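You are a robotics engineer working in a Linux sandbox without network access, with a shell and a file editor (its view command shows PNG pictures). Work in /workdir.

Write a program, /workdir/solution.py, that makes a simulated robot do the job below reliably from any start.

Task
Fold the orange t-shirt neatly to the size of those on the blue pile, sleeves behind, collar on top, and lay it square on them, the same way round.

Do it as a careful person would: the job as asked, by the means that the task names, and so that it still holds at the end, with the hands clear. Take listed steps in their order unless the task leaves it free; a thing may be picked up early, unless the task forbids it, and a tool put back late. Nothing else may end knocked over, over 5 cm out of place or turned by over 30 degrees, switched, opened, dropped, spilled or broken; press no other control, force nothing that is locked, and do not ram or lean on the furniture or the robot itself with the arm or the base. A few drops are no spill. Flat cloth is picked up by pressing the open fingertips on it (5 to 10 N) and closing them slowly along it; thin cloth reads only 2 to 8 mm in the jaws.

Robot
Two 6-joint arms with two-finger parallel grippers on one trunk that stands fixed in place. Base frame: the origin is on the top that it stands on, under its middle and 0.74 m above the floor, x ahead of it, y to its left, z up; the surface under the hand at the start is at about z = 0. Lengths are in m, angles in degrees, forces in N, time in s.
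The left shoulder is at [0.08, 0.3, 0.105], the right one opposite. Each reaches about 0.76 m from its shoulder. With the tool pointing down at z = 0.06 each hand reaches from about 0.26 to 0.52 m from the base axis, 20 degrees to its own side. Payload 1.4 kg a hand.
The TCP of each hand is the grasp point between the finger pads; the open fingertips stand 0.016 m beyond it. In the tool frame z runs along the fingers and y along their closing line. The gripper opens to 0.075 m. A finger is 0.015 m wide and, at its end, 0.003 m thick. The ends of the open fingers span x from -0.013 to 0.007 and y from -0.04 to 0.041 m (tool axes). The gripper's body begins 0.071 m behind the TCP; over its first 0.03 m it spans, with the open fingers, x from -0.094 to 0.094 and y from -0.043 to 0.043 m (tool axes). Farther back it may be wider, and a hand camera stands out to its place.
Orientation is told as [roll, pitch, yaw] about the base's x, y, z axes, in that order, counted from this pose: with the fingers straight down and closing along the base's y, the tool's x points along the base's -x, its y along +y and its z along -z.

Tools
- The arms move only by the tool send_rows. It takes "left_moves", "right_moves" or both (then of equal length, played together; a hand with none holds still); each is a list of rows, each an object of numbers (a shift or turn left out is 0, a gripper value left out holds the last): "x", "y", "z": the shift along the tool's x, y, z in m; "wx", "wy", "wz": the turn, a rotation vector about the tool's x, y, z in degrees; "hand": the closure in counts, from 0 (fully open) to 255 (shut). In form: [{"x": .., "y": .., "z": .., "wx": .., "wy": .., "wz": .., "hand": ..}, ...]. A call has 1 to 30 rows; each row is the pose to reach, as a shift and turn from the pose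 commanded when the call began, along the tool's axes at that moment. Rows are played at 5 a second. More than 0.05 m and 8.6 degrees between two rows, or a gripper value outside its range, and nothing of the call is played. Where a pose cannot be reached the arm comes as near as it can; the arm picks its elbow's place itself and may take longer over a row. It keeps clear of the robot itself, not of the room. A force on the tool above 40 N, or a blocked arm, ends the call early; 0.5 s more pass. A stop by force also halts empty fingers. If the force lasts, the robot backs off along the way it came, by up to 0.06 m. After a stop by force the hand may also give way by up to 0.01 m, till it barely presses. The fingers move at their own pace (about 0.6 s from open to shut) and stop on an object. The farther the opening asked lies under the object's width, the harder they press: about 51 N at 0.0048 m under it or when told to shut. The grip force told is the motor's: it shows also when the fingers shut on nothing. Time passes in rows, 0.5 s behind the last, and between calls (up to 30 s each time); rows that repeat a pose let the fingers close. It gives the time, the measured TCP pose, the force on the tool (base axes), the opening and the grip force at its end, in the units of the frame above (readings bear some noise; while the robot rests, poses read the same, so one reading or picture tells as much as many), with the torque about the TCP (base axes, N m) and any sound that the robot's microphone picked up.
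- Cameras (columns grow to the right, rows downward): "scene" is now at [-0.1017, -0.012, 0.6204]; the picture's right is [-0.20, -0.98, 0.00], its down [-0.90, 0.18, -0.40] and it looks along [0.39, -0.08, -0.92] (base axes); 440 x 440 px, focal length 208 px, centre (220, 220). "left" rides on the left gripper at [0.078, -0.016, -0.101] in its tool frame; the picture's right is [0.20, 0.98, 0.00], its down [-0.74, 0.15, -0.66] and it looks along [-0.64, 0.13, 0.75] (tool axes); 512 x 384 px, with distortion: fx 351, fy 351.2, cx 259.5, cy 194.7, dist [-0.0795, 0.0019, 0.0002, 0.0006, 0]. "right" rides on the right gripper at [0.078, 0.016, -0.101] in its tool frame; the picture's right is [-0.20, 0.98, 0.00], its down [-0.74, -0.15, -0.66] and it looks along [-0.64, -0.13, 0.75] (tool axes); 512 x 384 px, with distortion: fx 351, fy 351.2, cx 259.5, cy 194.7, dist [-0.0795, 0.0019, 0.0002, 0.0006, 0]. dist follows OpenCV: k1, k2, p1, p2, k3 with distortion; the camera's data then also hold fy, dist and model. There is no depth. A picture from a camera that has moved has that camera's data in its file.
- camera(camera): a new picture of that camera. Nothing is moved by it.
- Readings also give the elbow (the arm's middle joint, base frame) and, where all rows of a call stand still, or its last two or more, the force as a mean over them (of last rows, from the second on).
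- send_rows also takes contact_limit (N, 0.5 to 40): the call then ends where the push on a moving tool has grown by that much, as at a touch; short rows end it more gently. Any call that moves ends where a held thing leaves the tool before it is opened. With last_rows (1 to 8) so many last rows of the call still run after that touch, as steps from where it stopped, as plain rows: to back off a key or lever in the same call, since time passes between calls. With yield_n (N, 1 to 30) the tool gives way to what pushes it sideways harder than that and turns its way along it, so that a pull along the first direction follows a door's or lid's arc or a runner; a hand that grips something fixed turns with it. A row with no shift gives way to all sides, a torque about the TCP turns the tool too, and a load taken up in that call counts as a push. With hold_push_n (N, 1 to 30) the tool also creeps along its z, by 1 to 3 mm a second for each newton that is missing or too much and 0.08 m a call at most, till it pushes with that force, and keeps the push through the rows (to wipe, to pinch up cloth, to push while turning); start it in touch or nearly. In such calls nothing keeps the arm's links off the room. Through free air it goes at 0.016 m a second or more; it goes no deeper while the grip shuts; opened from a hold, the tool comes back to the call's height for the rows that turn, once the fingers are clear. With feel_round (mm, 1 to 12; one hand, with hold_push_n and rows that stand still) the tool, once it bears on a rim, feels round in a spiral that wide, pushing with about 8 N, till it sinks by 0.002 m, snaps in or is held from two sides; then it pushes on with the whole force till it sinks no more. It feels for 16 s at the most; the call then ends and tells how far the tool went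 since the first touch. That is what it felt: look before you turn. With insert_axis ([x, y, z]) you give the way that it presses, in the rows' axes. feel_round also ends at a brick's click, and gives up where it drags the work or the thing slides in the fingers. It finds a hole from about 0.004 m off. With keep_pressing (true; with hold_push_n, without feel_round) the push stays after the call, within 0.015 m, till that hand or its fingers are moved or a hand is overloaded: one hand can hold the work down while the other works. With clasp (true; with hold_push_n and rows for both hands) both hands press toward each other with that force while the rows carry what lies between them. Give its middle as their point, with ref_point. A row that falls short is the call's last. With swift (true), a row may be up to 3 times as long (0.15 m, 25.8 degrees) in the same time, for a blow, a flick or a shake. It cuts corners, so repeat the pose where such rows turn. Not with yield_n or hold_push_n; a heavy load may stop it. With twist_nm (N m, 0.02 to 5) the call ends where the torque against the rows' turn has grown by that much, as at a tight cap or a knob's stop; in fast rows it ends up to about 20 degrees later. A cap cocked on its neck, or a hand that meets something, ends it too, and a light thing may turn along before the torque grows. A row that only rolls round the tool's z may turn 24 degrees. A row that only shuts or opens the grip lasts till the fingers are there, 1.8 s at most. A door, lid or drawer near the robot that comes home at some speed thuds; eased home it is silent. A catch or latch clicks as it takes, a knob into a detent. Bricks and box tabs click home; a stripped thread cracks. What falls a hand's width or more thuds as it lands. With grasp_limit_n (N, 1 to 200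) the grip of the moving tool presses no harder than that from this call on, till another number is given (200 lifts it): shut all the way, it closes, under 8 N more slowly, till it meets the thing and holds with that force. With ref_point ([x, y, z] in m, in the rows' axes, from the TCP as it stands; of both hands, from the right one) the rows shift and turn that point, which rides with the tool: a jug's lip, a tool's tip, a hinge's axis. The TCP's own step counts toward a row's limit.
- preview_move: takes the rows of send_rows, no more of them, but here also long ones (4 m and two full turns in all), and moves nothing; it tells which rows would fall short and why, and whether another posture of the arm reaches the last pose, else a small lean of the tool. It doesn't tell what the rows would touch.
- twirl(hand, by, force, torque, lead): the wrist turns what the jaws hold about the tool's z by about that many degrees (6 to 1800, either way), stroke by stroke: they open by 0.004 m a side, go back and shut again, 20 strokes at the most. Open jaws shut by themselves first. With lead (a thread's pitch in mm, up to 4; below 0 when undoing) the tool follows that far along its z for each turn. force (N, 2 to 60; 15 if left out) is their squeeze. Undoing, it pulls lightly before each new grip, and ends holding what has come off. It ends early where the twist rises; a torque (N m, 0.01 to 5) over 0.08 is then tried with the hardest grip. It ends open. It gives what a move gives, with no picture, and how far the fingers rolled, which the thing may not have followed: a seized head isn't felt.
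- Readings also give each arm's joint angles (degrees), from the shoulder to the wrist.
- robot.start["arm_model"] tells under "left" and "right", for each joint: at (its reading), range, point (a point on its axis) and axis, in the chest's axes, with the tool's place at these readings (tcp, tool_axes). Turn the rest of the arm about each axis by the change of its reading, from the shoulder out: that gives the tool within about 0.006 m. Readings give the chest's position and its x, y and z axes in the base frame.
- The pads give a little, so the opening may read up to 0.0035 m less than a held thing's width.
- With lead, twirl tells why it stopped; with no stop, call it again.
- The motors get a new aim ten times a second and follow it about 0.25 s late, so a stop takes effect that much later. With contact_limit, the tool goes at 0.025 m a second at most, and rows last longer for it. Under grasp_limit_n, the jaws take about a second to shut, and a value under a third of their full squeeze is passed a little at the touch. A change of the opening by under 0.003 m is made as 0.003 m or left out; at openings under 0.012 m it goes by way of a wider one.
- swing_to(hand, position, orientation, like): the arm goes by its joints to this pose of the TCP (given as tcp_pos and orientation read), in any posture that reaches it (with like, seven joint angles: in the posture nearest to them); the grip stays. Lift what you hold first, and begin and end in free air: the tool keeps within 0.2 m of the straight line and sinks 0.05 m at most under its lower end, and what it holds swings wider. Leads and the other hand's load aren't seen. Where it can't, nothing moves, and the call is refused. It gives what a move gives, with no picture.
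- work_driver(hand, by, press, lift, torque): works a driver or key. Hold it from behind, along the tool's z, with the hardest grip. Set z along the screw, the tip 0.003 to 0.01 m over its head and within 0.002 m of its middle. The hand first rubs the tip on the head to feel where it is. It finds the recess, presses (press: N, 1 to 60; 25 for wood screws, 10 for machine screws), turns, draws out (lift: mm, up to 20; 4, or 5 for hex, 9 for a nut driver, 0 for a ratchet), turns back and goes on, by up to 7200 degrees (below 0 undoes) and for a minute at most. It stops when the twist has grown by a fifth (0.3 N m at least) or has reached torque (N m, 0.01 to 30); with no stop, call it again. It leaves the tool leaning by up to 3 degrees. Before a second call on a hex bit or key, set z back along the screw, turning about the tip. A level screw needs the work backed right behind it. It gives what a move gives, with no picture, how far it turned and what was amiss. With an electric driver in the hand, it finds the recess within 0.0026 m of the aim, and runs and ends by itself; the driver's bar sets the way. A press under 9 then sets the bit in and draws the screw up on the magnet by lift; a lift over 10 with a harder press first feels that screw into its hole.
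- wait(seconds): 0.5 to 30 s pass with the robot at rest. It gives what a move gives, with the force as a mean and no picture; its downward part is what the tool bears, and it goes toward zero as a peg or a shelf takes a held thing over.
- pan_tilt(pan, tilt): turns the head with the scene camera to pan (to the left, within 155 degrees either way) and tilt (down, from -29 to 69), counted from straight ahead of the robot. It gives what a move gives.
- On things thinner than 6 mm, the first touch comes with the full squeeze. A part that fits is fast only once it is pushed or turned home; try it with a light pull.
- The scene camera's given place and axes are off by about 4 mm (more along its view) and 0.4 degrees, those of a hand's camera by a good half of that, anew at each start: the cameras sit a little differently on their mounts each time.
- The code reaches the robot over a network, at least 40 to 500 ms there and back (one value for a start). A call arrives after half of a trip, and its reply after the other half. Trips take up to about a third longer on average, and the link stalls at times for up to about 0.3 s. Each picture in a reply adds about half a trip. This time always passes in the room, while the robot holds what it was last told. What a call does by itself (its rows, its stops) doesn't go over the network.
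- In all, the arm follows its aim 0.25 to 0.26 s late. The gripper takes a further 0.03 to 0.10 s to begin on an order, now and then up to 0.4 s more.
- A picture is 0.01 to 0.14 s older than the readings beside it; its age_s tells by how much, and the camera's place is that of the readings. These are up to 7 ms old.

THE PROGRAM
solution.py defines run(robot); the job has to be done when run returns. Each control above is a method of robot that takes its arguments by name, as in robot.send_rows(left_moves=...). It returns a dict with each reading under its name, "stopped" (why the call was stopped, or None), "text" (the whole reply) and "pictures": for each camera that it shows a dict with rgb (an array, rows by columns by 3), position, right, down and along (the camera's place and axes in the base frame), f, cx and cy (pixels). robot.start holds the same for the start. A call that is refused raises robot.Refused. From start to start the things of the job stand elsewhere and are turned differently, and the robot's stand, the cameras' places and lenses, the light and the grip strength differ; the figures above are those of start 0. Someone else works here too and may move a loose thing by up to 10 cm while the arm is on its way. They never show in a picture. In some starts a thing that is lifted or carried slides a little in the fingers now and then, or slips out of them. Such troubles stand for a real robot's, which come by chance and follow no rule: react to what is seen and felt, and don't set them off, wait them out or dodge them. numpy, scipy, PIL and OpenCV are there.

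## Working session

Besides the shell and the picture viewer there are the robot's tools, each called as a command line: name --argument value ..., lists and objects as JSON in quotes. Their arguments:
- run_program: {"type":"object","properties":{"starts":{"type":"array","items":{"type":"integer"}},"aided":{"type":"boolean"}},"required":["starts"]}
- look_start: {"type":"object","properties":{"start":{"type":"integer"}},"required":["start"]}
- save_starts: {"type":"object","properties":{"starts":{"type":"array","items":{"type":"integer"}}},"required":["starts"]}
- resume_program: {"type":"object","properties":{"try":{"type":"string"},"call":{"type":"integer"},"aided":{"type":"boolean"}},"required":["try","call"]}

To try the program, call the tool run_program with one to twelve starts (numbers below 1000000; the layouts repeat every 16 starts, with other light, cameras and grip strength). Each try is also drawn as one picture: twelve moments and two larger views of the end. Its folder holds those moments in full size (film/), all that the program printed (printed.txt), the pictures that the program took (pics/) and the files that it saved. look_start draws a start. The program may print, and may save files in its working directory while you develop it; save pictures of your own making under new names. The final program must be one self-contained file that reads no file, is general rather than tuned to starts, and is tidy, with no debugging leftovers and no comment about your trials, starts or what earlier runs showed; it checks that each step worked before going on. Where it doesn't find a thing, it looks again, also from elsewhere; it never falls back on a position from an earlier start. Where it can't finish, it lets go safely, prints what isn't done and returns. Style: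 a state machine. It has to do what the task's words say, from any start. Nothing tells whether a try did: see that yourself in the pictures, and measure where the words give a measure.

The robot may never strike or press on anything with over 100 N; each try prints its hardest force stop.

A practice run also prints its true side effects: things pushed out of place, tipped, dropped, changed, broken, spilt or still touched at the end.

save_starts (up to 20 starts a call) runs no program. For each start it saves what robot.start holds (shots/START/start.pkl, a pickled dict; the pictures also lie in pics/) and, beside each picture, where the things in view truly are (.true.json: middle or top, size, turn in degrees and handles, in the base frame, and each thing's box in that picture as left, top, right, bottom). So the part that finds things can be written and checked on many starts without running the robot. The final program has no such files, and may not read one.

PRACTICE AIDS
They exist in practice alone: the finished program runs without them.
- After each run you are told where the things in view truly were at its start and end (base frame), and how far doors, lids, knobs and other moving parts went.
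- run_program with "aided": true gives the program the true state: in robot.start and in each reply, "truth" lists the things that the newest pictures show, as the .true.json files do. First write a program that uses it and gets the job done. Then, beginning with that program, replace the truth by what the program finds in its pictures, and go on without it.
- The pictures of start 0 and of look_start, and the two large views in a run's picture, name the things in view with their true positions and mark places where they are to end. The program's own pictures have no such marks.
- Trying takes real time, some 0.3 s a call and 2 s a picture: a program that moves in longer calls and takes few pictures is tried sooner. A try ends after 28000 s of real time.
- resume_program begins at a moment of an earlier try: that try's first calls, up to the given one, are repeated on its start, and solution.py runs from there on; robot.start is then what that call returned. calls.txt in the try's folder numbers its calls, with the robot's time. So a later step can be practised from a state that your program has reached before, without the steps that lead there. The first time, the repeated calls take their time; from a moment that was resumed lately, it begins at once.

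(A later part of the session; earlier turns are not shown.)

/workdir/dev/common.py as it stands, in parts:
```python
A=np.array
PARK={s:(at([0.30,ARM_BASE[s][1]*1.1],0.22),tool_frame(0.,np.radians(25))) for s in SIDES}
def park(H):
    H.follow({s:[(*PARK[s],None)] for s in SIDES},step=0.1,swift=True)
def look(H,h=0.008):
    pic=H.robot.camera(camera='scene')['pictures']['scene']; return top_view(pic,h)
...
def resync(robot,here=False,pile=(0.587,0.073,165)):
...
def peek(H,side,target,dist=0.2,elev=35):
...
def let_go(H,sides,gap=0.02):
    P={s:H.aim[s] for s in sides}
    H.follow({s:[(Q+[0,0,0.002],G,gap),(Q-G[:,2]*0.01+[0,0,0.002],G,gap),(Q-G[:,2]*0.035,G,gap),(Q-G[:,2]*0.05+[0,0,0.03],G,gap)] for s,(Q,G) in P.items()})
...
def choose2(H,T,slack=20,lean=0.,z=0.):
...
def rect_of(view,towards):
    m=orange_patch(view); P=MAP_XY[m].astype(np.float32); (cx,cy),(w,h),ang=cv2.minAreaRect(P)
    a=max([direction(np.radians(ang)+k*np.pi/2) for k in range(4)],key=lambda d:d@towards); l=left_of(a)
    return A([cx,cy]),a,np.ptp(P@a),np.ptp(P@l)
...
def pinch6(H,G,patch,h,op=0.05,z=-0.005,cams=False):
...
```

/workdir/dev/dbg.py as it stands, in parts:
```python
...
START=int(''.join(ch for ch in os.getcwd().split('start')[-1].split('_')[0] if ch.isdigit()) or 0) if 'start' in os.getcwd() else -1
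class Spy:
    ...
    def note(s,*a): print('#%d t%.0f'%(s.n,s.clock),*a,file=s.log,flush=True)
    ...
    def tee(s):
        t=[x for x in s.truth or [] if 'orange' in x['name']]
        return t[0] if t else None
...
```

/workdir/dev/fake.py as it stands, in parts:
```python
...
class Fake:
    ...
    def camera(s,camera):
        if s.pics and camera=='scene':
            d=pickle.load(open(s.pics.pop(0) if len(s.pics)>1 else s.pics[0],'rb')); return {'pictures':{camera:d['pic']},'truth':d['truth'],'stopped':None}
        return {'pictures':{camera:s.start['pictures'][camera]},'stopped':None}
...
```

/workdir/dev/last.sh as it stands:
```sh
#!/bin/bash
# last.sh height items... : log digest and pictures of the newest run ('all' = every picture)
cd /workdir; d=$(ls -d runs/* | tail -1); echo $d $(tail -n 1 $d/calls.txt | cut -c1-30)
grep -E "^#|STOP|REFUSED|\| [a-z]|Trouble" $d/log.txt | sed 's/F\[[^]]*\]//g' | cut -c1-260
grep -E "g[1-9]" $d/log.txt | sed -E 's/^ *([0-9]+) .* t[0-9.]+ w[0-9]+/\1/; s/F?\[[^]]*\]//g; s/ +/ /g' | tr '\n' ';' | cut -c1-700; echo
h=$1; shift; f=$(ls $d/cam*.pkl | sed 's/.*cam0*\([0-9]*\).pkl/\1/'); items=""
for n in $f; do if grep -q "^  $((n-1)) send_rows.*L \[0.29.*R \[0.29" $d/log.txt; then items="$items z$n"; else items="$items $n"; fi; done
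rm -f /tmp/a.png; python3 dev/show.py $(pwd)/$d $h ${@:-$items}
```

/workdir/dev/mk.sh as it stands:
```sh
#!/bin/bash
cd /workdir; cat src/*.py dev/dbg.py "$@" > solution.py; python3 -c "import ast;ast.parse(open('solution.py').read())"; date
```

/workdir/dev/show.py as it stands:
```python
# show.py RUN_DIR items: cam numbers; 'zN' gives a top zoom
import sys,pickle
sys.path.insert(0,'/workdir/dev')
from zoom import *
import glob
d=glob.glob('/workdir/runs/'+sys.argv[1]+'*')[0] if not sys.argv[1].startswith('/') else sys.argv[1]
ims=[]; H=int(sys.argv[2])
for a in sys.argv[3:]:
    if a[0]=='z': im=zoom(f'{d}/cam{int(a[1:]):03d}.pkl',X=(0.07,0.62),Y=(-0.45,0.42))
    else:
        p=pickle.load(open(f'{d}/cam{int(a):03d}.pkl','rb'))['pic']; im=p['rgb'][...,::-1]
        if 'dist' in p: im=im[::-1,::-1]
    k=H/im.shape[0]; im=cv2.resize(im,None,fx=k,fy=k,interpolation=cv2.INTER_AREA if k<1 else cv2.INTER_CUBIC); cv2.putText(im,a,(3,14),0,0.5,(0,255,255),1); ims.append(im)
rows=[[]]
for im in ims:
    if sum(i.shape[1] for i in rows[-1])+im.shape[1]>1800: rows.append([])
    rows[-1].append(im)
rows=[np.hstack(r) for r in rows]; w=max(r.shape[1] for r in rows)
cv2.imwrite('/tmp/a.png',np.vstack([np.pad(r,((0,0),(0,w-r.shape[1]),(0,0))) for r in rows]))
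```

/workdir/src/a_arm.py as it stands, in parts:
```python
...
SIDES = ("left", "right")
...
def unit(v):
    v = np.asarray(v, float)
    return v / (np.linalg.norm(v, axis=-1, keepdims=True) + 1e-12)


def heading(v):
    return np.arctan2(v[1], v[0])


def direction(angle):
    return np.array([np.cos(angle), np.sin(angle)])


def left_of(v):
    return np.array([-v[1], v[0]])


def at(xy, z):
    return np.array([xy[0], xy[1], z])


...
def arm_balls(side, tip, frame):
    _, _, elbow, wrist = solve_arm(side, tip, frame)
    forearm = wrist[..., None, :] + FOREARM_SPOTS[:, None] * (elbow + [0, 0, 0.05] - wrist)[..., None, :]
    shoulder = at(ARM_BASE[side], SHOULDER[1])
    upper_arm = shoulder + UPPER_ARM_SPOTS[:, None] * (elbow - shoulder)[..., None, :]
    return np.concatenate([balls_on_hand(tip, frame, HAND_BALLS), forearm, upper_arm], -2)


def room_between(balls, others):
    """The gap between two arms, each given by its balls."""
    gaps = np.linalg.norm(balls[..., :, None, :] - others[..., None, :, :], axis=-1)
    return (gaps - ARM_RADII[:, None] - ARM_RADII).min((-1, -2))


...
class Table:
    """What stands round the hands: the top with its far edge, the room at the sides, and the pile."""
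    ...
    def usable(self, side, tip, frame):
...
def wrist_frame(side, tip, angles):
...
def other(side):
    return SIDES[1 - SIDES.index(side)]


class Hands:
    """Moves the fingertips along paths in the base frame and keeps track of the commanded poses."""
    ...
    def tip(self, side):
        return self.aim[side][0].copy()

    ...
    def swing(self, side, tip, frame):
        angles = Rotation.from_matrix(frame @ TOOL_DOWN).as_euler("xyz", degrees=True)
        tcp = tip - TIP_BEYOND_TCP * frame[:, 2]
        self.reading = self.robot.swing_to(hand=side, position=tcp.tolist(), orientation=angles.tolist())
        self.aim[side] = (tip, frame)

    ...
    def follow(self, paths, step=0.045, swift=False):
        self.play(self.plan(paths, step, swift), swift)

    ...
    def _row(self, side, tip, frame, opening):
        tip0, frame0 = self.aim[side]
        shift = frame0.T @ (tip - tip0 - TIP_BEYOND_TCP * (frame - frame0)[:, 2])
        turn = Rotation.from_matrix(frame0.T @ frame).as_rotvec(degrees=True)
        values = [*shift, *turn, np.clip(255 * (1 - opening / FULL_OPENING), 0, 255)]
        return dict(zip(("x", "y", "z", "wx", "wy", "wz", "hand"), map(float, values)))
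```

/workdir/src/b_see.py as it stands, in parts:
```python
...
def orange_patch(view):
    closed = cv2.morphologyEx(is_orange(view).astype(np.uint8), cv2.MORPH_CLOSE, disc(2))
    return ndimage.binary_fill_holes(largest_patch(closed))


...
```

View /tmp/a.png

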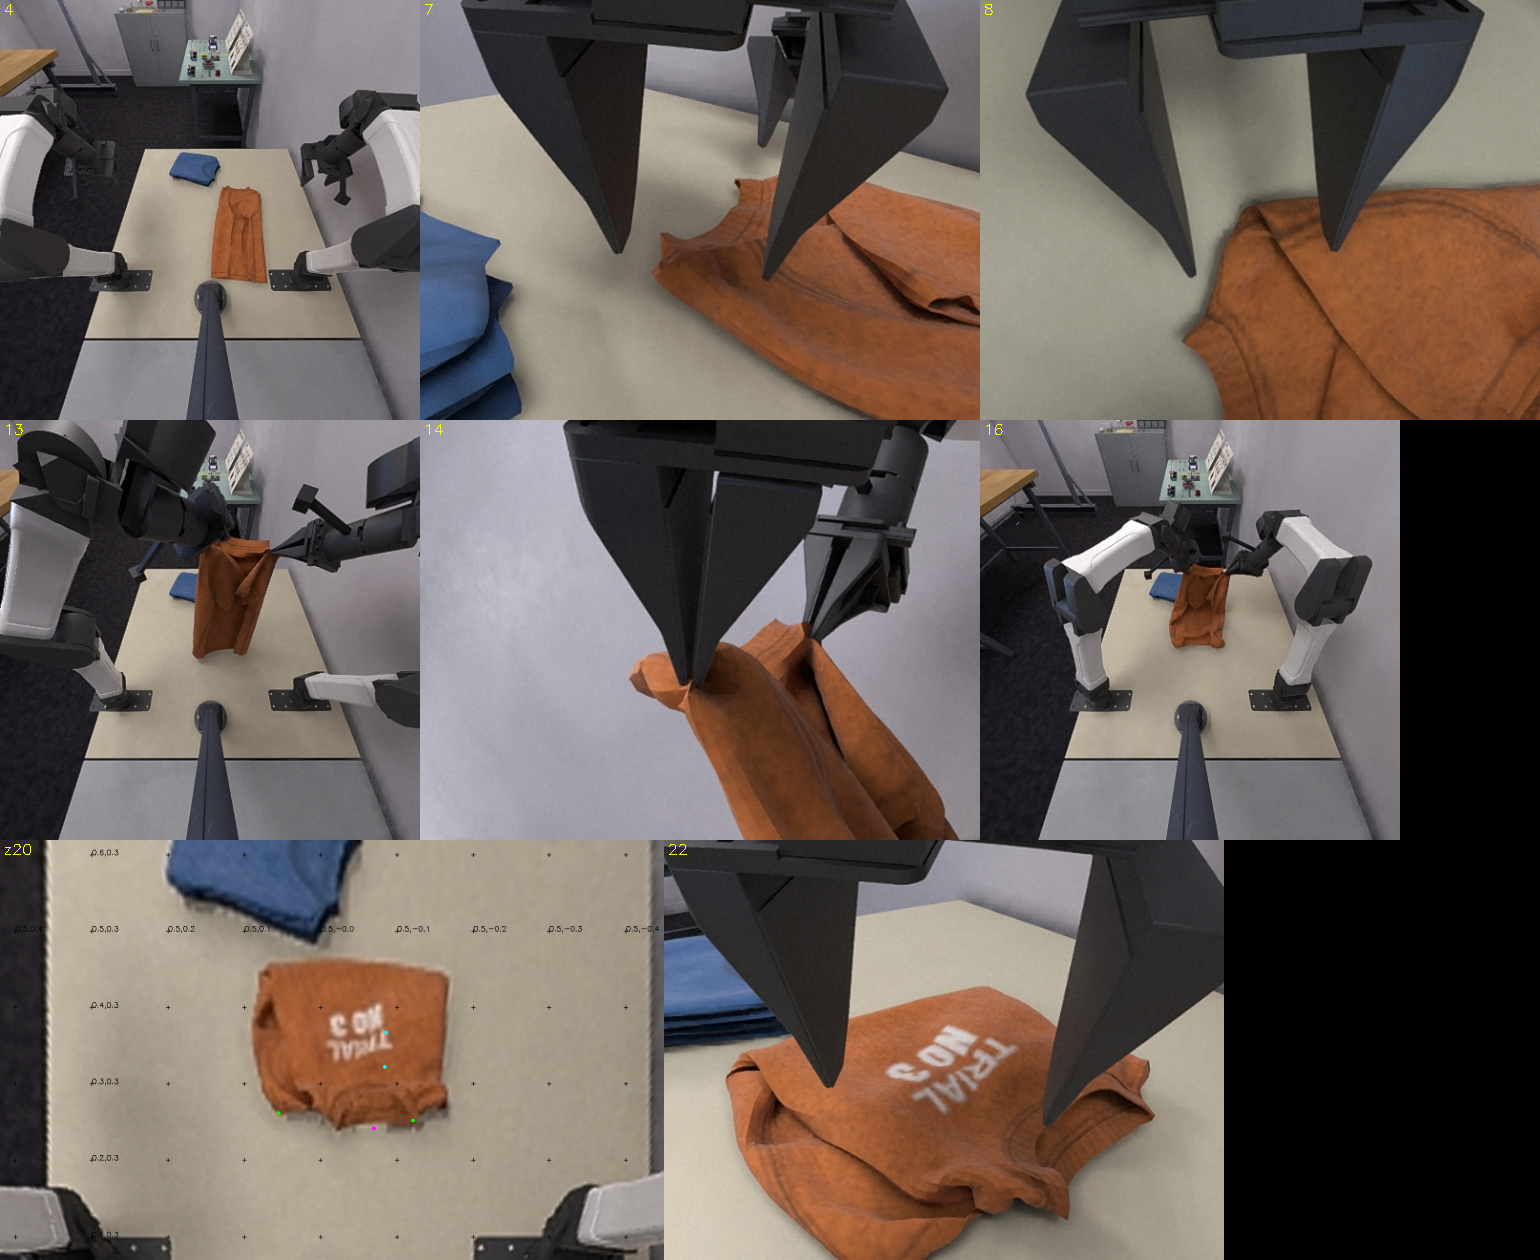

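```bash
cd /workdir; cat > dev/exp23.py <<'E'
def run(robot):
    robot,H=resync(robot)
    try:
        v=look(H,0.008)
        c,a,L,W=rect_of(v,A([-1,0.])) if 'fk' not in os.getcwd() else (A([0.32,0.]),direction(3.14),0.21,0.195)
        robot.note(c,np.degrees(heading(a)),L,W)
        l=-left_of(a); sg={'left':1,'right':-1}; off=W/2-0.025
        held={s:c+a*(L/2-0.055)+l*sg[s]*off for s in SIDES}
        F=choose2(H,{s:(held[s]+a*0.03,-a) for s in SIDES},slack=10,lean=np.radians(10))
        real=pinch6(H,{s:(held[s],-a,F[s]) for s in SIDES},orange_patch(v),0.008,op=0.072,z=-0.004,cams=True)
        T=A([0.44,0.]); e=A([-1.,0]); D=0.19
        def go(pts): H.follow({s:[(at(T+e*q+A([0,1.])*sg[s]*(off+0.004)+real[s]-held[s],z-0.042),F[s],None) for q,z in pts] for s in SIDES},step=0.03)
        H.follow({s:[(at(real[s]-a*0.02,0.1),None,None),(at(real[s]-a*0.08,D+0.02),None,None)] for s in SIDES},step=0.03)
        go([(-0.0,D+0.08),(-0.0,D+0.08)]); robot.camera(camera="scene")
        go([(0.0,D+0.055),(0.05,D+0.03),(0.5*D+0.03,0.5*D+0.07),(D-0.01,0.085),(D,0.06)])
        for s in SIDES: robot.camera(camera=s)
        let_go(H,SIDES,0.035)
        park(H); look(H); peek(H,'right',A([0.33,0.0,0.02]),dist=0.3,elev=40)
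    except Exception as e:
        robot.note('EXC',traceback.format_exc()); print('EXC',e)
E
dev/mk.sh dev/common.py dev/exp23.py; python3 dev/fake.py 11; grep -E "^#|Trouble|Error" /tmp/fk_start11/log.txt | cut -c1-200
```

```text
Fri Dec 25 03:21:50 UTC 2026
11 clock 19
#4 t0 [0.32 0.  ] 179.9087476710785 0.21 0.195
#4 t0 choose {'left': 'yaw-90 tilt25 lean10', 'right': 'yaw90 tilt29 lean-10'} room 0.034
#7 t3 shift left [0. 0.] lag [-0.  0. -0.]
#8 t3 shift right [0. 0.] lag [0. 0. 0.]
#9 t4 touch {'left': ([0.0, -0.0, 0.0], -0.3), 'right': ([-0.0, -0.0, -0.0], -0.7)}
#10 t4 shift2 left [0. 0.]
#11 t4 shift2 right [0. 0.]
#14 t7 held {'left': 0.003, 'right': 0.003}
```

resume_program --try "047_start11" --call 147 --aided true

```text
start 11: the program ran to its end; ended at 219 s after 12 calls; force stops 1, the hardest at 40 N; side effects: trial tee is still touched; picture: runs/056_start11/film.png
truly, at the start (base frame, m): orange t-shirt middle [0.16, 0.06, 0.028], its own corners (two of the hem, then the upper outer ends) [[0.184, 0.121, 0.002], [0.094, 0.101, 0.002], [0.064, 0.074, 0.001], [0.246, 0.096, 0.001]], the middle of its top edge [0.13, -0.037, 0.002], 21% lying open; folded blue t-shirt middle [0.587, 0.073, 0.031], turned 165.0 degrees; folded blue t-shirt middle [0.587, 0.064, 0.01], turned 162.0 degrees
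truly, at the end (base frame, m): orange t-shirt middle [0.305, -0.009, 0.013], its own corners (two of the hem, then the upper outer ends) [[0.221, -0.053, 0.016], [0.217, 0.035, 0.006], [0.3, -0.065, 0.014], [0.268, -0.021, 0.005]], the middle of its top edge [0.205, -0.023, 0.009], 26% lying open; folded blue t-shirt middle [0.587, 0.073, 0.031], turned 165.0 degrees; folded blue t-shirt middle [0.587, 0.064, 0.01], turned 162.0 degrees
EXC a move ended early: stopped in row 4 (right hand): the force on the tool passed its limit at 40 N (the readings are from after the stop); the commanded pose is now the measured one
```

```bash
cd /workdir; dev/last.sh 330
```

```text
runs/056_start11 159 219.5 s send_rows
#4 t212 [ 0.32423699 -0.01339865] -177.87889933586123 0.21799868977356204 0.20460045609421157
#4 t212 choose {'left': 'yaw-88 tilt25 lean10', 'right': 'yaw-268 tilt25 lean-10'} room 0.034
#7 t215 shift left [-0.004  0.006] lag [ 0.0003 -0.0012 -0.003 ]
#8 t215 shift right [-0.002  0.032] lag [-0.0017 -0.002  -0.0019]
#9 t218 touch {'left': ([-0.0036, -0.0066, 0.0216], 22.6), 'right': ([-0.0014, -0.001, 0.0255], 26.1)}
#10 t218 shift2 left [-0.002  0.026]
#11 t218 shift2 right [-0.008  0.032]
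  12 send_rows t219.5 w37 L [0.2082, 0.0703, 0.0228]  w0.0357 g0 R [0.2387, -0.0661, 0.0355]  w0.0355 g1 n=12 STOP stopped in row 4 (right hand): the force on the tool passed its limit at 40 N (the readings are from after the stop); the commanded pose is now t
#12 t220 EXC Traceback (most recent call last):
    raise Trouble(f"a move ended early: {self.reading['stopped'] or 'out of reach'}")
<run_path>.Trouble: a move ended early: stopped in row 4 (right hand): the force on the tool passed its limit at 40 N (the readings are from after the stop); the commanded pose is now the measured one
12 L w0.0357 g0 R w0.0355 g1 n=12 STOP stopped in row 4 (right hand): the force on the tool passed its limit at 40 N (the readings are from after the stop); the commanded pose is now the measured one | stops so far: 1, the hardest at 40 N | stopped in row 4 (right hand): the force on the tool passed its limit at 40 N (the readings are from after the stop); the commanded pose is now the measured one;
```

View /tmp/a.png

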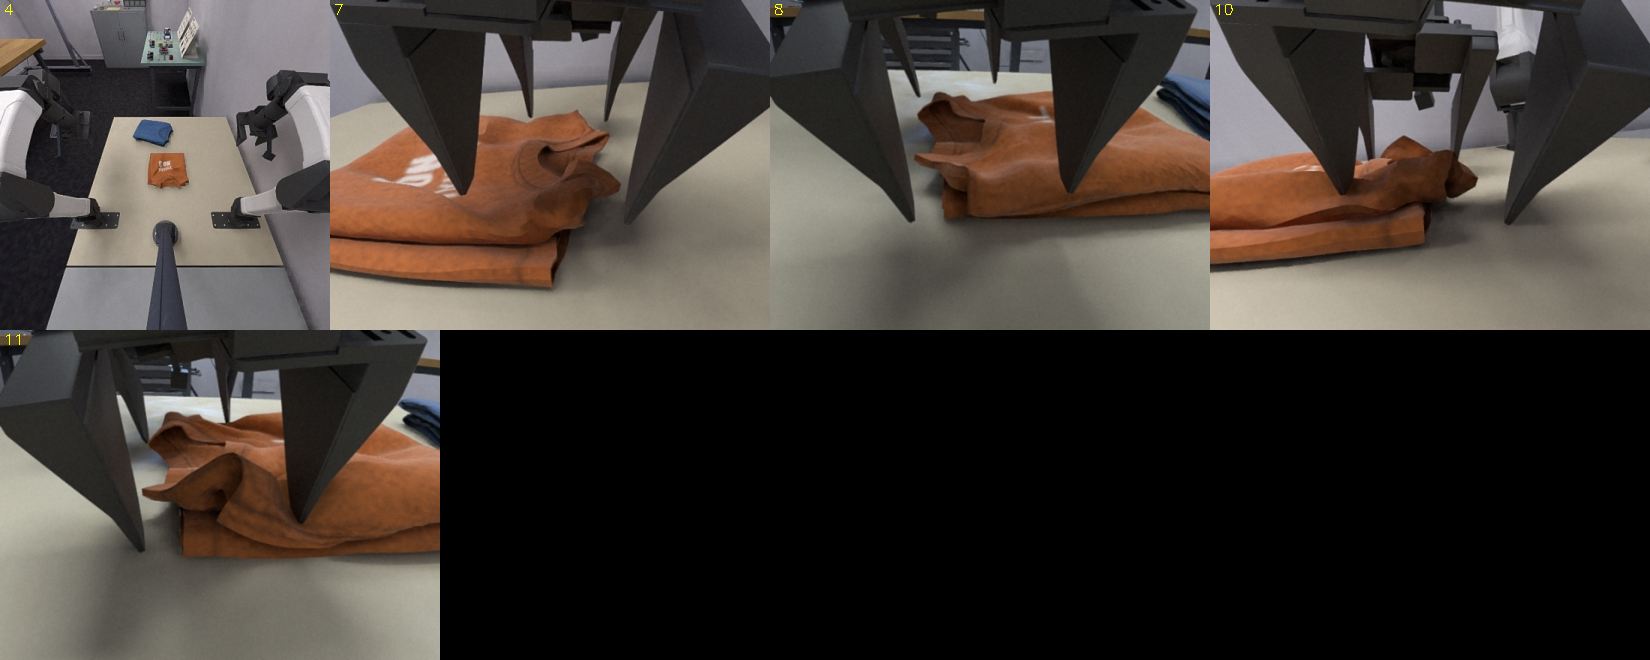

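```bash
cd /workdir; for d in runs/04[0-9]_start11 runs/05[0-2]_start11; do echo $d $(ls $d/cam*.pkl | sed 's/.*cam0*//; s/.pkl//' | tr '\n' ' ') '|' $(grep -m1 choose $d/log.txt | cut -c1-110); done; cat dev/exp13.py | cut -c1-220
```

```text
runs/040_start11 4 6 9 11 13 15 17 18 21 23 | #6 t215 choose {'left': 'yaw-68 tilt21 lean-4'} room 0.034
runs/041_start11 4 6 | #6 t215 choose {'left': 'yaw-68 tilt26 lean-4'} room 0.035
runs/042_start11 4 6 9 11 14 15 17 19 20 23 25 | #6 t215 choose {'left': 'yaw-58 tilt23 lean-20'} room 0.077
runs/043_start11 4 6 9 11 | #6 t215 choose {'left': 'yaw-13 tilt0 lean-20'} room 0.057
runs/044_start11 4 | #4 t213 choose {'left': 'yaw-13 tilt0 lean-20'} room 0.246
runs/045_start11 4 11 13 15 18 20 23 | #4 t213 choose {'left': 'yaw-13 tilt0 lean-12'} room 0.220
runs/046_start11 4 7 8 10 11 13 15 17 18 21 23 26 | #4 t213 choose {'left': 'yaw77 tilt-25 lean10', 'right': 'yaw77 tilt25 lean10'} room 0.040
runs/047_start11 8 |
runs/048_start11 4 7 8 |
runs/049_start11 4 7 8 10 11 13 15 16 20 22 | #4 t212 choose {'left': 'yaw-75 tilt25 lean-8', 'right': 'yaw75 tilt20 lean8'} room 0.032
runs/050_start11 4 7 8 10 11 13 14 17 19 | #4 t151 choose {'left': 'yaw-83 tilt42 lean4', 'right': 'yaw47 tilt10 lean5'} room 0.036
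runs/051_start11 8 11 12 14 15 17 19 20 23 25 | #8 t182 choose {'left': 'yaw59 tilt-33 lean-5', 'right': 'yaw-261 tilt3 lean-5'} room 0.040
runs/052_start11 4 7 8 10 11 13 14 16 18 19 22 24 | #4 t185 choose {'left': 'yaw59 tilt-33 lean-5', 'right': 'yaw-261 tilt3 lean-5'} room 0.040
def run(robot):
    robot,H=resync(robot)
    try:
        pile=H.table.pile; v=look(H,0.015)
        c,a,L,W=rect_of(v,pile.axis) if 'fk' not in os.getcwd() else (A([0.32,-0.13]),direction(4.4),0.21,0.195)
        robot.note(c,np.degrees(heading(a)),L,W)
        P=Oblong(c,a,L,W); corner=P.point(-L/2,W/2); d=unit(corner-c)
        held=corner-d*0.042
        peek(H,"right",A([0.52,-0.02,0.03]),dist=0.42,elev=30)
        F=choose2(H,{'left':(held+d*0.02,-d)},slack=10,lean=np.radians(20))['left']
        pinch4(H,{'left':(held,-d,F)},op=0.055,z=-0.008,cams=True)
        goal=pile.point(-pile.length/2+0.008,pile.width/2)-d*0.03
        G=tool_frame(np.radians(-30),np.radians(38))
        T=pile.point(pile.length/2,-pile.width/2); e=unit(goal-T); D=np.linalg.norm(goal-T); robot.note('D',D)
        def go(pts): H.follow({'left':[(at(T+e*s,z),f,None) for s,z,f in pts]},step=0.03)
        H.follow({'left':[(at(held+d*0.02,0.12),F,None)]},step=0.03)
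        go([(0.02,0.24,F),(0.06,0.27,F)])
        robot.camera(camera='right');robot.camera(camera='scene')
        go([(0.11,0.26,F),(0.19,0.18,G)])
        robot.camera(camera='right')
        go([(D-0.015,0.10,G),(D,0.06,G)])
        robot.camera(camera='right');robot.camera(camera='left')
        let_go(H,['left'],0.025)
        park(H); look(H); peek(H,'right',A([0.58,0.07,0.05]),dist=0.33,elev=40)
    except Exception as e:
        robot.note('EXC',traceback.format_exc()); print('EXC',e)
```

```bash
cd /workdir; R=$(pwd)/runs; python3 dev/show.py $R/045_start11 300 11 13 15 18 20 23; cp /tmp/a.png /tmp/b1.png; python3 dev/show.py $R/049_start11 300 7 11 13 15 16 z20 22; cp /tmp/a.png /tmp/b2.png;  python3 dev/show.py $R/046_start11 300 7 10 11 13 15 17 23 26; cp /tmp/a.png /tmp/b3.png; python3 -c "
import cv2,numpy as np
ims=[cv2.imread('/tmp/b%d.png'%i) for i in (1,2,3)]; w=max(i.shape[1] for i in ims)
cv2.imwrite('/tmp/a.png',np.vstack([np.pad(i,((0,6),(0,w-i.shape[1]),(0,0))) for i in ims]))"
```

```text
(no output)
```

View /tmp/a.png

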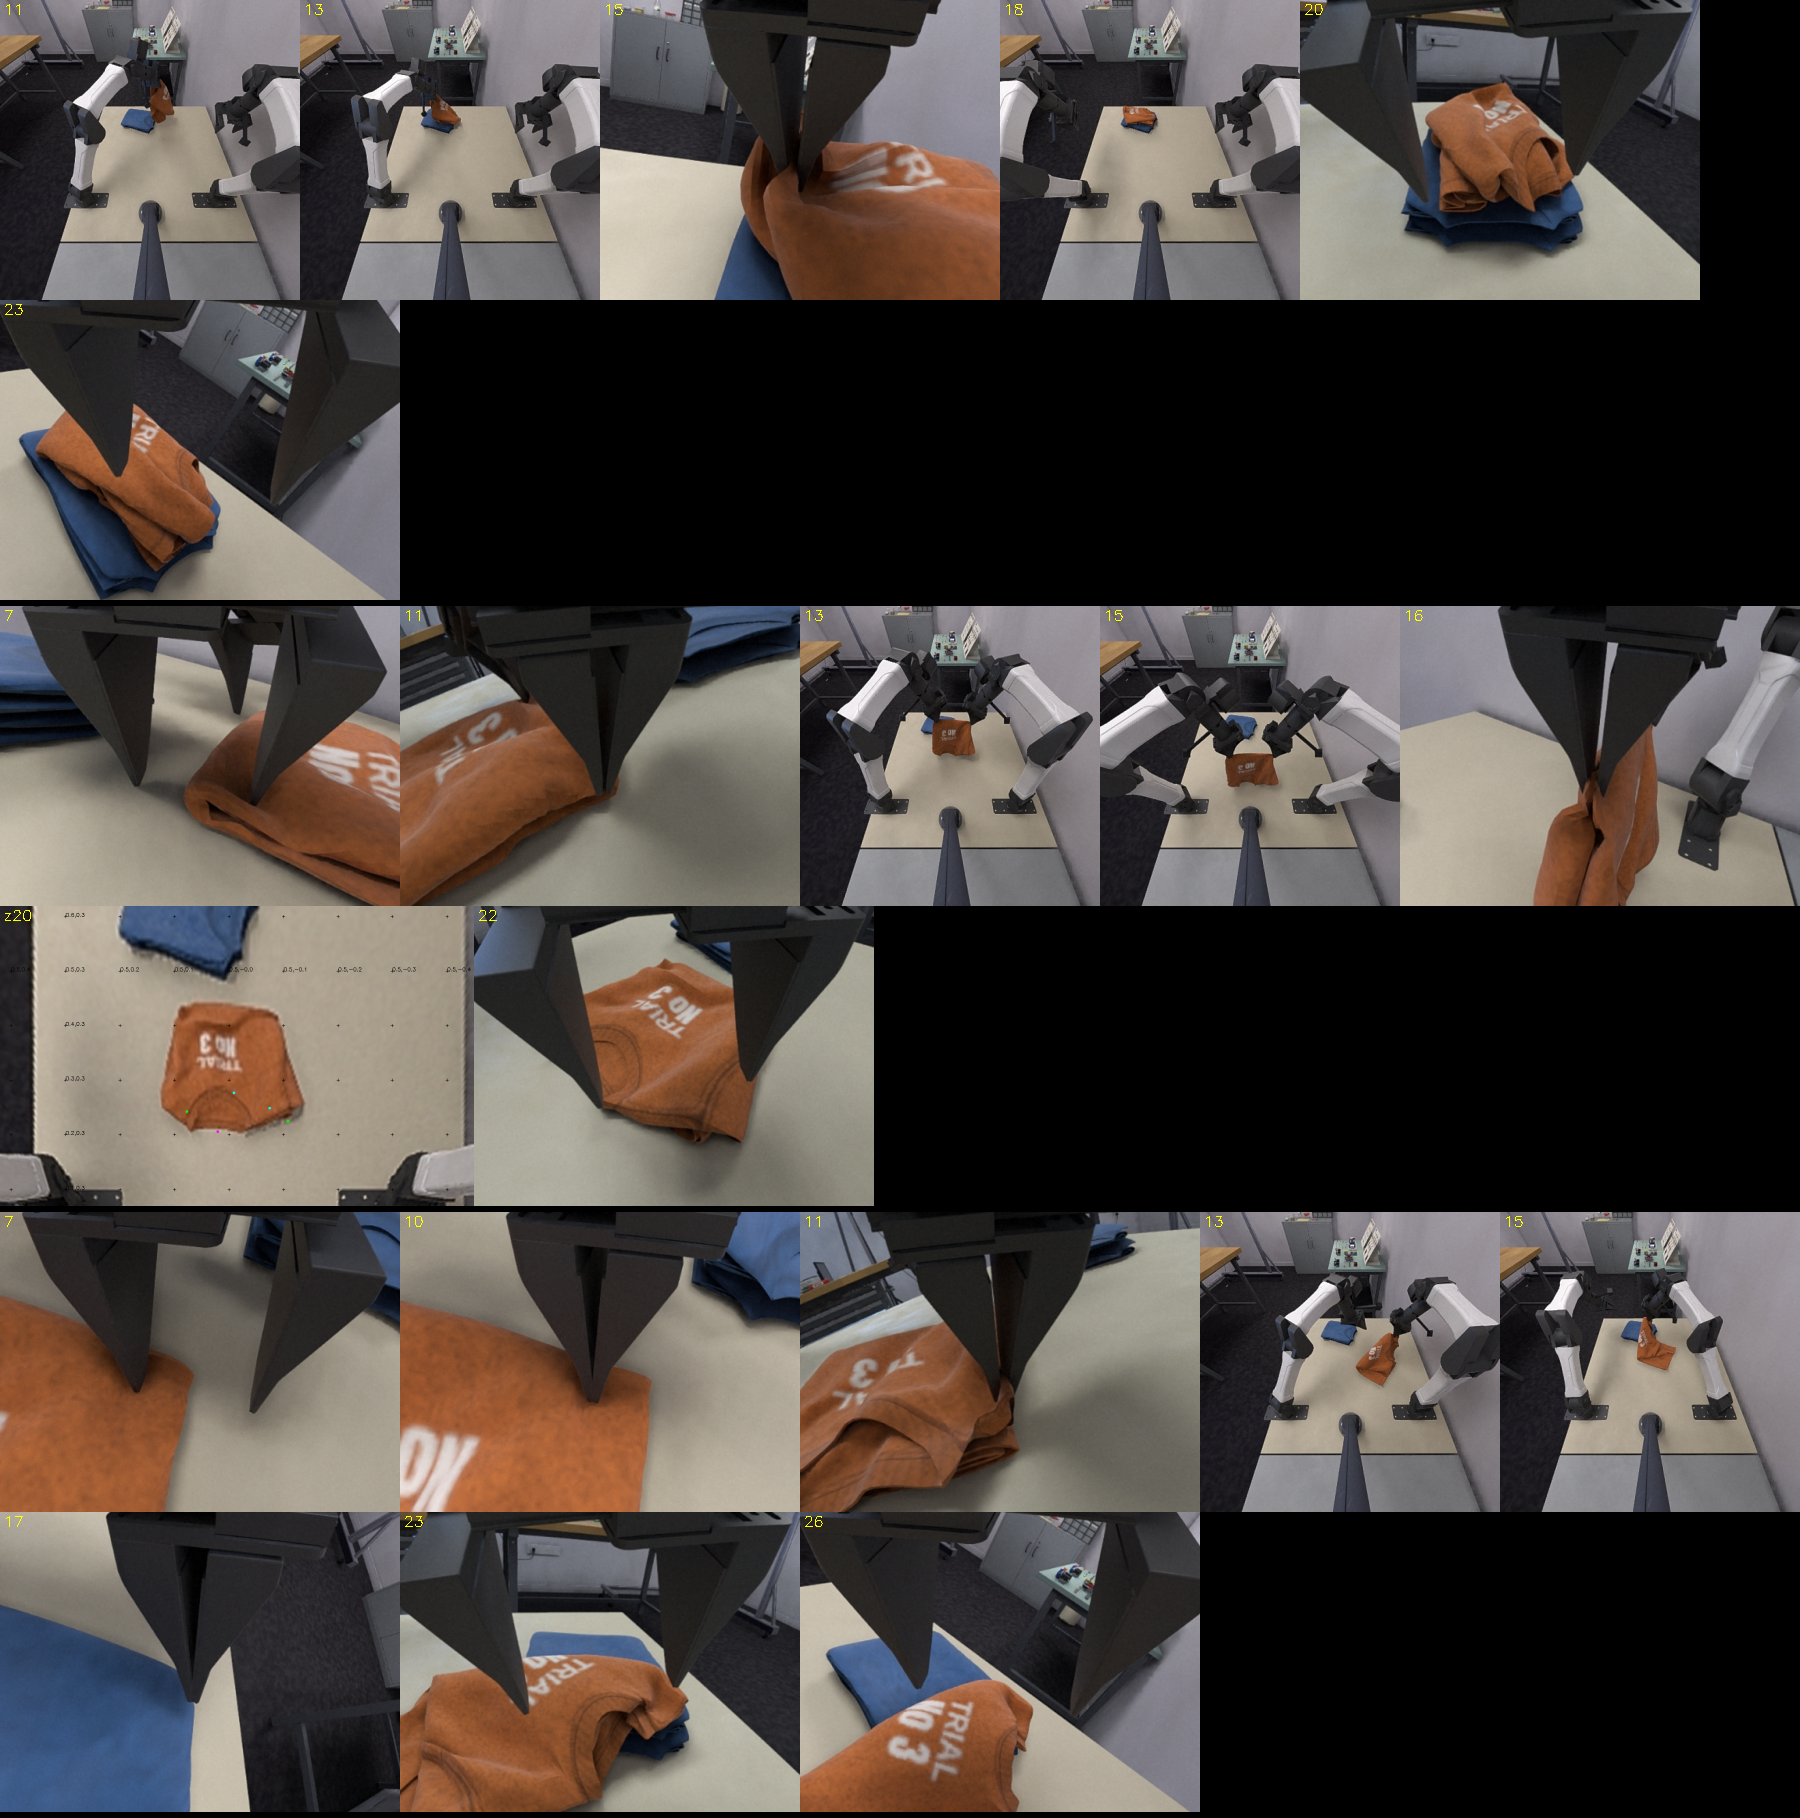

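```bash
cd /workdir; grep -E "^#" runs/052_start11/log.txt | cut -c1-200; grep -E "camera" runs/052_start11/log.txt | cut -c1-230; grep -h "press" runs/0{39,47,53}_start11/log.txt | cut -c1-200
cat > dev/exp24.py <<'E'
def run(robot):
    robot,H=resync(robot)
    try:
        v=look(H,0.006); fk='fk' in os.getcwd()
        c,a,L,W=rect_of(v,A([1,0.])) if not fk else (A([0.367,-0.128]),direction(-0.2),0.422,0.19)
        robot.note(c,np.degrees(heading(a)),L,W)
        l=left_of(a); sg={'left':1,'right':-1}; off=W/2-0.02
        held={s:c-a*(L/2-0.024)+l*sg[s]*off for s in SIDES}
        F=choose2(H,{s:(held[s]-a*0.02,a) for s in SIDES},slack=20,lean=np.radians(5))
        real=pinch6(H,{s:(held[s],a,F[s]) for s in SIDES},orange_patch(v),0.004,op=0.042,z=-0.004)
        H.follow({s:[(at(real[s]+d,z),None,None) for d,z in ((0,0.06),(A([0,0.02]),0.16),(A([0.0,0.05]),0.26))] for s in SIDES},step=0.035)
        v=look(H,0.006)
        neck=A(robot.tee()['neck'])[:2] if not fk else A([0.42,-0.1])
        mid=(H.tip('left')+H.tip('right'))[:2]/2; a=unit(neck-mid); l=left_of(a); robot.note('neck',neck,a)
        spot={s:neck+a*(0.012-0.02-0.03)+l*sg[s]*(off+0.002) for s in SIDES}
        F=choose2(H,{s:(spot[s]+a*0.02,-a) for s in SIDES},slack=20,lean=np.radians(6))
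        # keep the jaws' sense
        F={s:F[s] if F[s][:,1]@H.aim[s][1][:,1]>0 else None for s in SIDES}; robot.note({s:F[s] is None for s in SIDES})
        H.follow({s:[(at(spot[s]+a*d,z),f,None) for d,z,f in ((-0.14,0.16,None),(-0.04,0.08,F[s]),(0,0.04,F[s]))] for s in SIDES},step=0.035)
        for s in SIDES: robot.camera(camera=s)
        look(H)
    except Exception as e:
        robot.note('EXC',traceback.format_exc()); print('EXC',e)
E
dev/mk.sh dev/common.py dev/exp24.py; python3 dev/fake.py 11; grep -E "^#|Trouble|Error" /tmp/fk_start11/log.txt | cut -c1-200
```

```text
#4 t185 [ 0.37212336 -0.12597916] -10.980651855468752 0.4308893413720103 0.19208920818772043
#4 t185 choose {'left': 'yaw59 tilt-33 lean-5', 'right': 'yaw-261 tilt3 lean-5'} room 0.040
#7 t188 shift left [-0.004  0.002] lag [-0.0009 -0.0021 -0.0016]
#8 t188 shift right [-0.014  0.022] lag [ 0.0015 -0.0006 -0.0002]
#9 t190 touch {'left': ([0.0017, 0.0025, 0.0143], 10.9), 'right': ([0.0011, 0.0003, 0.0129], 14.2)}
#10 t190 shift2 left [-0.006  0.002]
#11 t190 shift2 right [-0.014  0.024]
#14 t193 held {'left': 0.0023, 'right': 0.0032}
#16 t195 d 0.29421126109263085
  4 camera t184.9 w1 scene oc [[0.147, -0.133, 0.011], [0.176, -0.043, 0.007], [0.475, -0.214, 0.005], [0.472, -0.117, 0.023]] neck [0.562, -0.149, 0.003] open 0.52 top 0.032
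  7 camera t187.7 w3 left oc [[0.147, -0.133, 0.011], [0.176, -0.043, 0.007], [0.475, -0.214, 0.005], [0.472, -0.117, 0.023]] neck [0.562, -0.149, 0.003] open 0.52 top 0.032
  8 camera t187.7 w4 right oc [[0.147, -0.133, 0.011], [0.176, -0.043, 0.007], [0.475, -0.214, 0.005], [0.472, -0.117, 0.023]] neck [0.562, -0.149, 0.003] open 0.52 top 0.032
  10 camera t190.0 w9 left oc [[0.148, -0.134, 0.012], [0.176, -0.043, 0.007], [0.475, -0.214, 0.005], [0.472, -0.117, 0.023]] neck [0.562, -0.149, 0.003] open 0.52 top 0.032
  11 camera t190.0 w10 right oc [[0.148, -0.134, 0.012], [0.176, -0.043, 0.007], [0.475, -0.214, 0.005], [0.472, -0.117, 0.023]] neck [0.562, -0.149, 0.003] open 0.52 top 0.032
  13 camera t192.7 w21 left oc [[0.164, -0.137, 0.033], [0.171, -0.042, 0.015], [0.475, -0.214, 0.005], [0.472, -0.117, 0.023]] neck [0.562, -0.149, 0.003] open 0.51 top 0.034
  14 camera t192.7 w22 right oc [[0.164, -0.137, 0.033], [0.171, -0.042, 0.015], [0.475, -0.214, 0.005], [0.472, -0.117, 0.023]] neck [0.562, -0.149, 0.003] open 0.51 top 0.034
  16 camera t195.1 w31 scene oc [[0.18, -0.143, 0.177], [0.202, -0.045, 0.171], [0.423, -0.206, 0.005], [0.42, -0.11, 0.023]] neck [0.511, -0.144, 0.003] open 0.41 top 0.181
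  18 camera t197.9 w44 left oc [[0.437, -0.195, 0.037], [0.469, -0.101, 0.043], [0.438, -0.211, 0.004], [0.437, -0.113, 0.018]] neck [0.525, -0.147, 0.003] open 0.27 top 0.051
  19 camera t197.9 w45 right oc [[0.437, -0.195, 0.037], [0.469, -0.101, 0.043], [0.438, -0.211, 0.004], [0.437, -0.113, 0.018]] neck [0.525, -0.147, 0.003] open 0.27 top 0.051
  22 camera t201.3 w55 scene oc [[0.451, -0.193, 0.037], [0.51, -0.111, 0.028], [0.438, -0.211, 0.005], [0.436, -0.113, 0.018]] neck [0.525, -0.148, 0.003] open 0.27 top 0.049
  24 camera t202.7 w56 right oc [[0.451, -0.193, 0.037], [0.51, -0.111, 0.028], [0.438, -0.211, 0.005], [0.436, -0.113, 0.018]] neck [0.525, -0.148, 0.003] open 0.27 top 0.049
#5 t206 press {'right': ([0.2186, -0.1064, 0.0117], 7.2)}
#5 t206 press {'right': ([0.2189, -0.1059, 0.0118], 7.5)}
#5 t208 press {'right': ([0.4166, -0.136, 0.0107], 5.5)}
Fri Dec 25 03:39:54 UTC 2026
11 clock 14
#4 t0 [ 0.367 -0.128] -11.459155902616466 0.422 0.19
#4 t0 choose {'left': 'yaw58 tilt-33 lean-5', 'right': 'yaw-261 tilt3 lean-5'} room 0.038
#7 t3 shift left [0. 0.] lag [-0. -0.  0.]
#8 t3 shift right [0. 0.] lag [0. 0. 0.]
#9 t5 touch {'left': ([0.0, 0.0, -0.0], -0.3), 'right': ([0.0, -0.0, -0.0], -0.7)}
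#10 t7 held {'left': 0.003, 'right': 0.003}
#12 t11 neck [ 0.42 -0.1 ] [ 0.97006238 -0.24285589]
#12 t11 choose {'left': 'yaw76 tilt-25 lean6', 'right': 'yaw76 tilt20 lean6'} room 0.039
#12 t11 {'left': False, 'right': False}
```

resume_program --try "051_start11" --call 126 --aided true

```text
start 11: the program ran to its end; ended at 187 s after 5 calls; force stops 0; side effects: none; picture: runs/057_start11/film.png
truly, at the start (base frame, m): orange t-shirt middle [0.16, 0.06, 0.028], its own corners (two of the hem, then the upper outer ends) [[0.184, 0.121, 0.002], [0.094, 0.101, 0.002], [0.064, 0.074, 0.001], [0.246, 0.096, 0.001]], the middle of its top edge [0.13, -0.037, 0.002], 21% lying open; folded blue t-shirt middle [0.587, 0.073, 0.031], turned 165.0 degrees; folded blue t-shirt middle [0.587, 0.064, 0.01], turned 162.0 degrees
truly, at the end (base frame, m): orange t-shirt middle [0.374, -0.13, 0.007], its own corners (two of the hem, then the upper outer ends) [[0.147, -0.133, 0.011], [0.176, -0.043, 0.007], [0.475, -0.214, 0.005], [0.472, -0.117, 0.023]], the middle of its top edge [0.562, -0.149, 0.003], 52% lying open; folded blue t-shirt middle [0.587, 0.073, 0.031], turned 165.0 degrees; folded blue t-shirt middle [0.587, 0.064, 0.01], turned 162.0 degrees
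EXC a move ended early: out of reach
```

```bash
cd /workdir; dev/last.sh 380 z12 15 16 17; tail -n 3 runs/057*/log.txt | cut -c1-250
```

```text
runs/057_start11 131 186.9 s send_rows
#4 t185 [ 0.37196213 -0.12594382] -11.040931701660163 0.43128134476062985 0.19160611963588642
#4 t185 choose {'left': 'yaw59 tilt-33 lean-5', 'right': 'yaw-261 tilt3 lean-5'} room 0.039
  5 send_rows t186.9 w4 L [0.1841, 0.0087, 0.1027]  w0.0424 g0 R [0.1479, -0.1639, 0.1053]  w0.0416 g0 n=5 | left hand out of reach, approached as far as the arm can: row 5 (row 5: the arm would meet the other arm; short by 0.006 m and 1.0 degrees)
#5 t187 EXC Traceback (most recent call last):
    raise Trouble(f"a move ended early: {self.reading['stopped'] or 'out of reach'}")
<run_path>.Trouble: a move ended early: out of reach

    raise Trouble(f"a move ended early: {self.reading['stopped'] or 'out of reach'}")
<run_path>.Trouble: a move ended early: out of reach
Traceback (most recent call last):
  File "/workdir/dev/show.py", line 9, in <module>
    if a[0]=='z': im=zoom(f'{d}/cam{int(a[1:]):03d}.pkl',X=(0.07,0.62),Y=(-0.45,0.42))
                     ~~~~^^^^^^^^^^^^^^^^^^^^^^^^^^^^^^^^^^^^^^^^^^^^^^^^^^^^^^^^^^^^^
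  File "/workdir/dev/zoom.py", line 4, in zoom
    d=pickle.load(open(f,'rb')); p=d['pic']
                  ~~~~^^^^^^^^
FileNotFoundError: [Errno 2] No such file or directory: '/workdir/runs/057_start11/cam012.pkl'
```

View /tmp/a.png

```text
The path /tmp/a.png does not exist. Please provide a valid path.
```

```bash
cd /workdir; ls -la runs/008_start0; head -c 600 runs/008_start0/printed.txt; grep -l preview dev/*.py; sed -n 1,60p $(grep -l preview dev/*.py | head -1) | cut -c1-220; cat dev/fake.py | cut -c1-200
```

```text
total 1016
drwxr-xr-x  4 agent agent   4096 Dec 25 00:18 .
drwxr-xr-x 75 agent agent   4096 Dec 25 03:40 ..
-rw-r--r--  1 agent agent  14274 Jan  1  1970 calls.txt
drwxr-xr-x  2 agent agent   4096 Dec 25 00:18 film
-rw-r--r--  1 agent agent 698372 Jan  1  1970 film.png
drwxr-xr-x  2 agent agent   4096 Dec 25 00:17 pics
-rw-r--r--  1 agent agent 281443 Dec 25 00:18 prev.pkl
-rw-r--r--  1 agent agent    870 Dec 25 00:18 printed.txt
-rw-r--r--  1 agent agent  18723 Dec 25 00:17 solution.py
{'stopped': None, 'text': "right hand would fall short: row 2, 3 (row 2: the arm would meet the robot's body; short by 0.015 m and 1.0 degrees; another posture of the arm reaches the last pose)", 'right hand would fall short': "row 2, 3 (row 2: the arm would meet the robot's body; short by 0.015 m and 1.0 degrees; another posture of the arm reaches the last pose)", 'pictures': {}}
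{'stopped': None, 'text': 'every row is in reach', 'every row is in reach': '', 'pictures': {}}
{'stopped': None, 'text': "right hand would fall short: row 2, 3 (row 2: the arm would meet the robot's body; short by 0dev/exp3.py
def run(robot):
    H=Hands(robot); rng=np.random.default_rng(START); out=[]
    for s in SIDES: H.swing(s,*PARK[s])
    t0=time.time()
    def prev(paths):
        r=robot.preview_move(**{s+'_moves':[H._row(s,p,F,0.04) for p,F in path] for s,path in paths.items()})
        if len(out)<3: print({k:v for k,v in r.items()})
        out.append((paths,r['text']))
    while time.time()-t0<200 and len(out)<600:
        if START%2==0:
            s=SIDES[rng.integers(2)]
            az=rng.uniform(-0.7,1.9)*(-1 if s=='left' else 1); r=rng.uniform(0.08,0.3); z=rng.choice([0.,0.,0.05,0.12])
            p=at(ARM_BASE[s]+r*direction(az),z); F=tool_frame(az+rng.uniform(-2,2),np.radians(rng.uniform(-30,35)))
            p0=at(ARM_BASE[s]+0.32*direction(az*0.6),0.08); F0=tool_frame(az*0.6,0.1)
            p1=at(ARM_BASE[s]+0.32*direction(az),z)
            if not (solve_arm(s,p,F)[1] and solve_arm(s,p1,F)[1]): continue
            prev({s:[(p0,F0),(p1,F),(p,F)]})
        else:
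            c=rng.uniform([0.18,-0.2],[0.5,0.2]); u=direction(np.pi/2+rng.uniform(-1.7,1.7)); d=rng.uniform(0.08,0.3); z=rng.choice([0.,0.,0.1])
            paths={}
            for s,k in zip(SIDES,(1,-1)):
                p=at(c+k*u*d/2,z); az=heading(p[:2]-ARM_BASE[s]); F=tool_frame(az+rng.uniform(-1.8,1.8),np.radians(rng.uniform(-15,40)))
                p1=p+at(k*u*0.05,0)+[0,k*0.07,0]
                if solve_arm(s,p,F)[1] and solve_arm(s,p1,F)[1] and min(np.linalg.norm(q[:2]-ARM_BASE[s]) for q in (p,p1))>0.24: paths[s]=[(p1,F),(p,F)]
            if len(paths)==2: prev(paths)
    pickle.dump(out,open('prev.pkl','wb')); print(len(out))
# dry run of solution.py against a robot that only follows rows and replays one picture
import sys,os,pickle,numpy as np,runpy
from scipy.spatial.transform import Rotation as Rot
class Fake:
    class Refused(Exception): pass
    def __init__(s,st,pics=None):
        s.start=pickle.load(open(f'/workdir/shots/{st}/start.pkl','rb')); s.r={k:v for k,v in s.start.items() if k!='pictures'}; s.r['text']=''; s.pics=pics
    def pan_tilt(s,**k): return dict(s.r)
    def wait(s,**k): return dict(s.r)
    def swing_to(s,hand,position,orientation): s.r[hand+'_tcp_pos']=position; s.r[hand+'_orientation']=orientation; return dict(s.r)
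    def camera(s,camera):
        if s.pics and camera=='scene':
            d=pickle.load(open(s.pics.pop(0) if len(s.pics)>1 else s.pics[0],'rb')); return {'pictures':{camera:d['pic']},'truth':d['truth'],'stopped':None}
        return {'pictures':{camera:s.start['pictures'][camera]},'stopped':None}
    def send_rows(s,swift=False,**k):
        R0=np.diag([-1.,1,-1]); sc=3 if swift else 1
        for h in ('left','right'):
            rows=k.get(h+'_moves')
            if not rows: continue
            assert len(rows)<=30
            lp=np.zeros(3); lr=Rot.identity()
            for r in rows:
                p=np.array([r[a] for a in 'xyz']); w=Rot.from_rotvec([r['w'+a] for a in 'xyz'],degrees=True)
                assert np.linalg.norm(p-lp)<=0.05*sc and np.degrees((w*lr.inv()).magnitude())<=8.6*sc,(p-lp,np.degrees((w*lr.inv()).magnitude()))
                lp,lr=p,w
            R=Rot.from_euler('xyz',s.r[h+'_orientation'],degrees=True).as_matrix()@R0
            s.r[h+'_tcp_pos']=list((np.array(s.r[h+'_tcp_pos'])+R@lp).round(5)); s.r[h+'_orientation']=list(Rot.from_matrix(R@lr.as_matrix()@R0).as_euler('xyz',degrees=True))
            s.r[h+'_tcp_pos']=[float(v) for v in s.r[h+'_tcp_pos']]
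            s.r[h+'_gripper_width']=max(0.003,0.075*(1-rows[-1]['hand']/255)); s.r[h+'_grip_force']=50; n=len(rows)
        s.r['clock']+=0.2*n+0.7
        return dict(s.r)
if __name__=='__main__':
    for st in sys.argv[1:]:
        os.makedirs(f'/tmp/fk_start{st}',exist_ok=True); os.chdir(f'/tmp/fk_start{st}')
        f=Fake(int(st)); runpy.run_path('/workdir/solution.py')['run'](f); print(st,'clock',round(f.r['clock']))
```

```bash
cd /workdir; cat > dev/exp25.py <<'E'
def run(robot):
    T=Table(); T.room={s:1. for s in SIDES}
    H=Hands(robot,T); rng=np.random.default_rng(START+100); out=[]
    for s in SIDES: H.swing(s,*PARK[s])
    t0=time.time()
    while time.time()-t0<300 and len(out)<700:
        n=400
        c=np.c_[rng.uniform(0.13,0.55,n),rng.uniform(-0.3,0.3,n),rng.choice([0.,0.,0.05,0.1,0.25,0.4],n)]
        b=np.pi/2+rng.uniform(-1.7,1.7,n)*rng.choice([0.3,1],n); u=np.c_[np.cos(b),np.sin(b),0*b]; d=rng.uniform(0.09,0.3,n)[:,None]
        P={};F={};ok=np.ones(n,bool)
        for s,k in zip(SIDES,(1,-1)):
            P[s]=c+k*u*d/2; ang=np.radians(np.c_[rng.uniform(-115,-10,n),rng.uniform(-60,60,n),rng.uniform(-110,110,n)])
            F[s]=wrist_frame(s,P[s],ang); ok&=T.usable(s,P[s],F[s])
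        room=room_between(*(arm_balls(s,P[s],F[s]) for s in SIDES)); ok&=(room>-0.03)&(room<0.055)
        for i in np.flatnonzero(ok)[:20]:
            m=SIDES[rng.integers(2)]; o=other(m); away=unit(A([rng.uniform(-0.6,0.2),1 if m=='left' else -1,rng.uniform(0,0.4)]))
            p1=P[m][i]+away*0.1
            if not T.usable(m,p1,F[m][i]) or room_between(arm_balls(m,p1,F[m][i]),arm_balls(o,P[o][i],F[o][i]))<0.06: continue
            paths={m:[PARK[m],(p1,F[m][i]),(P[m][i],F[m][i])],o:[(P[o][i],F[o][i])]*3}
            try: r=robot.preview_move(**{s+'_moves':[H._row(s,p,G,0.04) for p,G in path] for s,path in paths.items()})
            except Exception as e: continue
            out.append((m,paths,r['text']))
    pickle.dump(out,open('prev.pkl','wb')); print(len(out))
E
dev/mk.sh dev/common.py dev/exp25.py
```

```text
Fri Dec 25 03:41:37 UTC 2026
```

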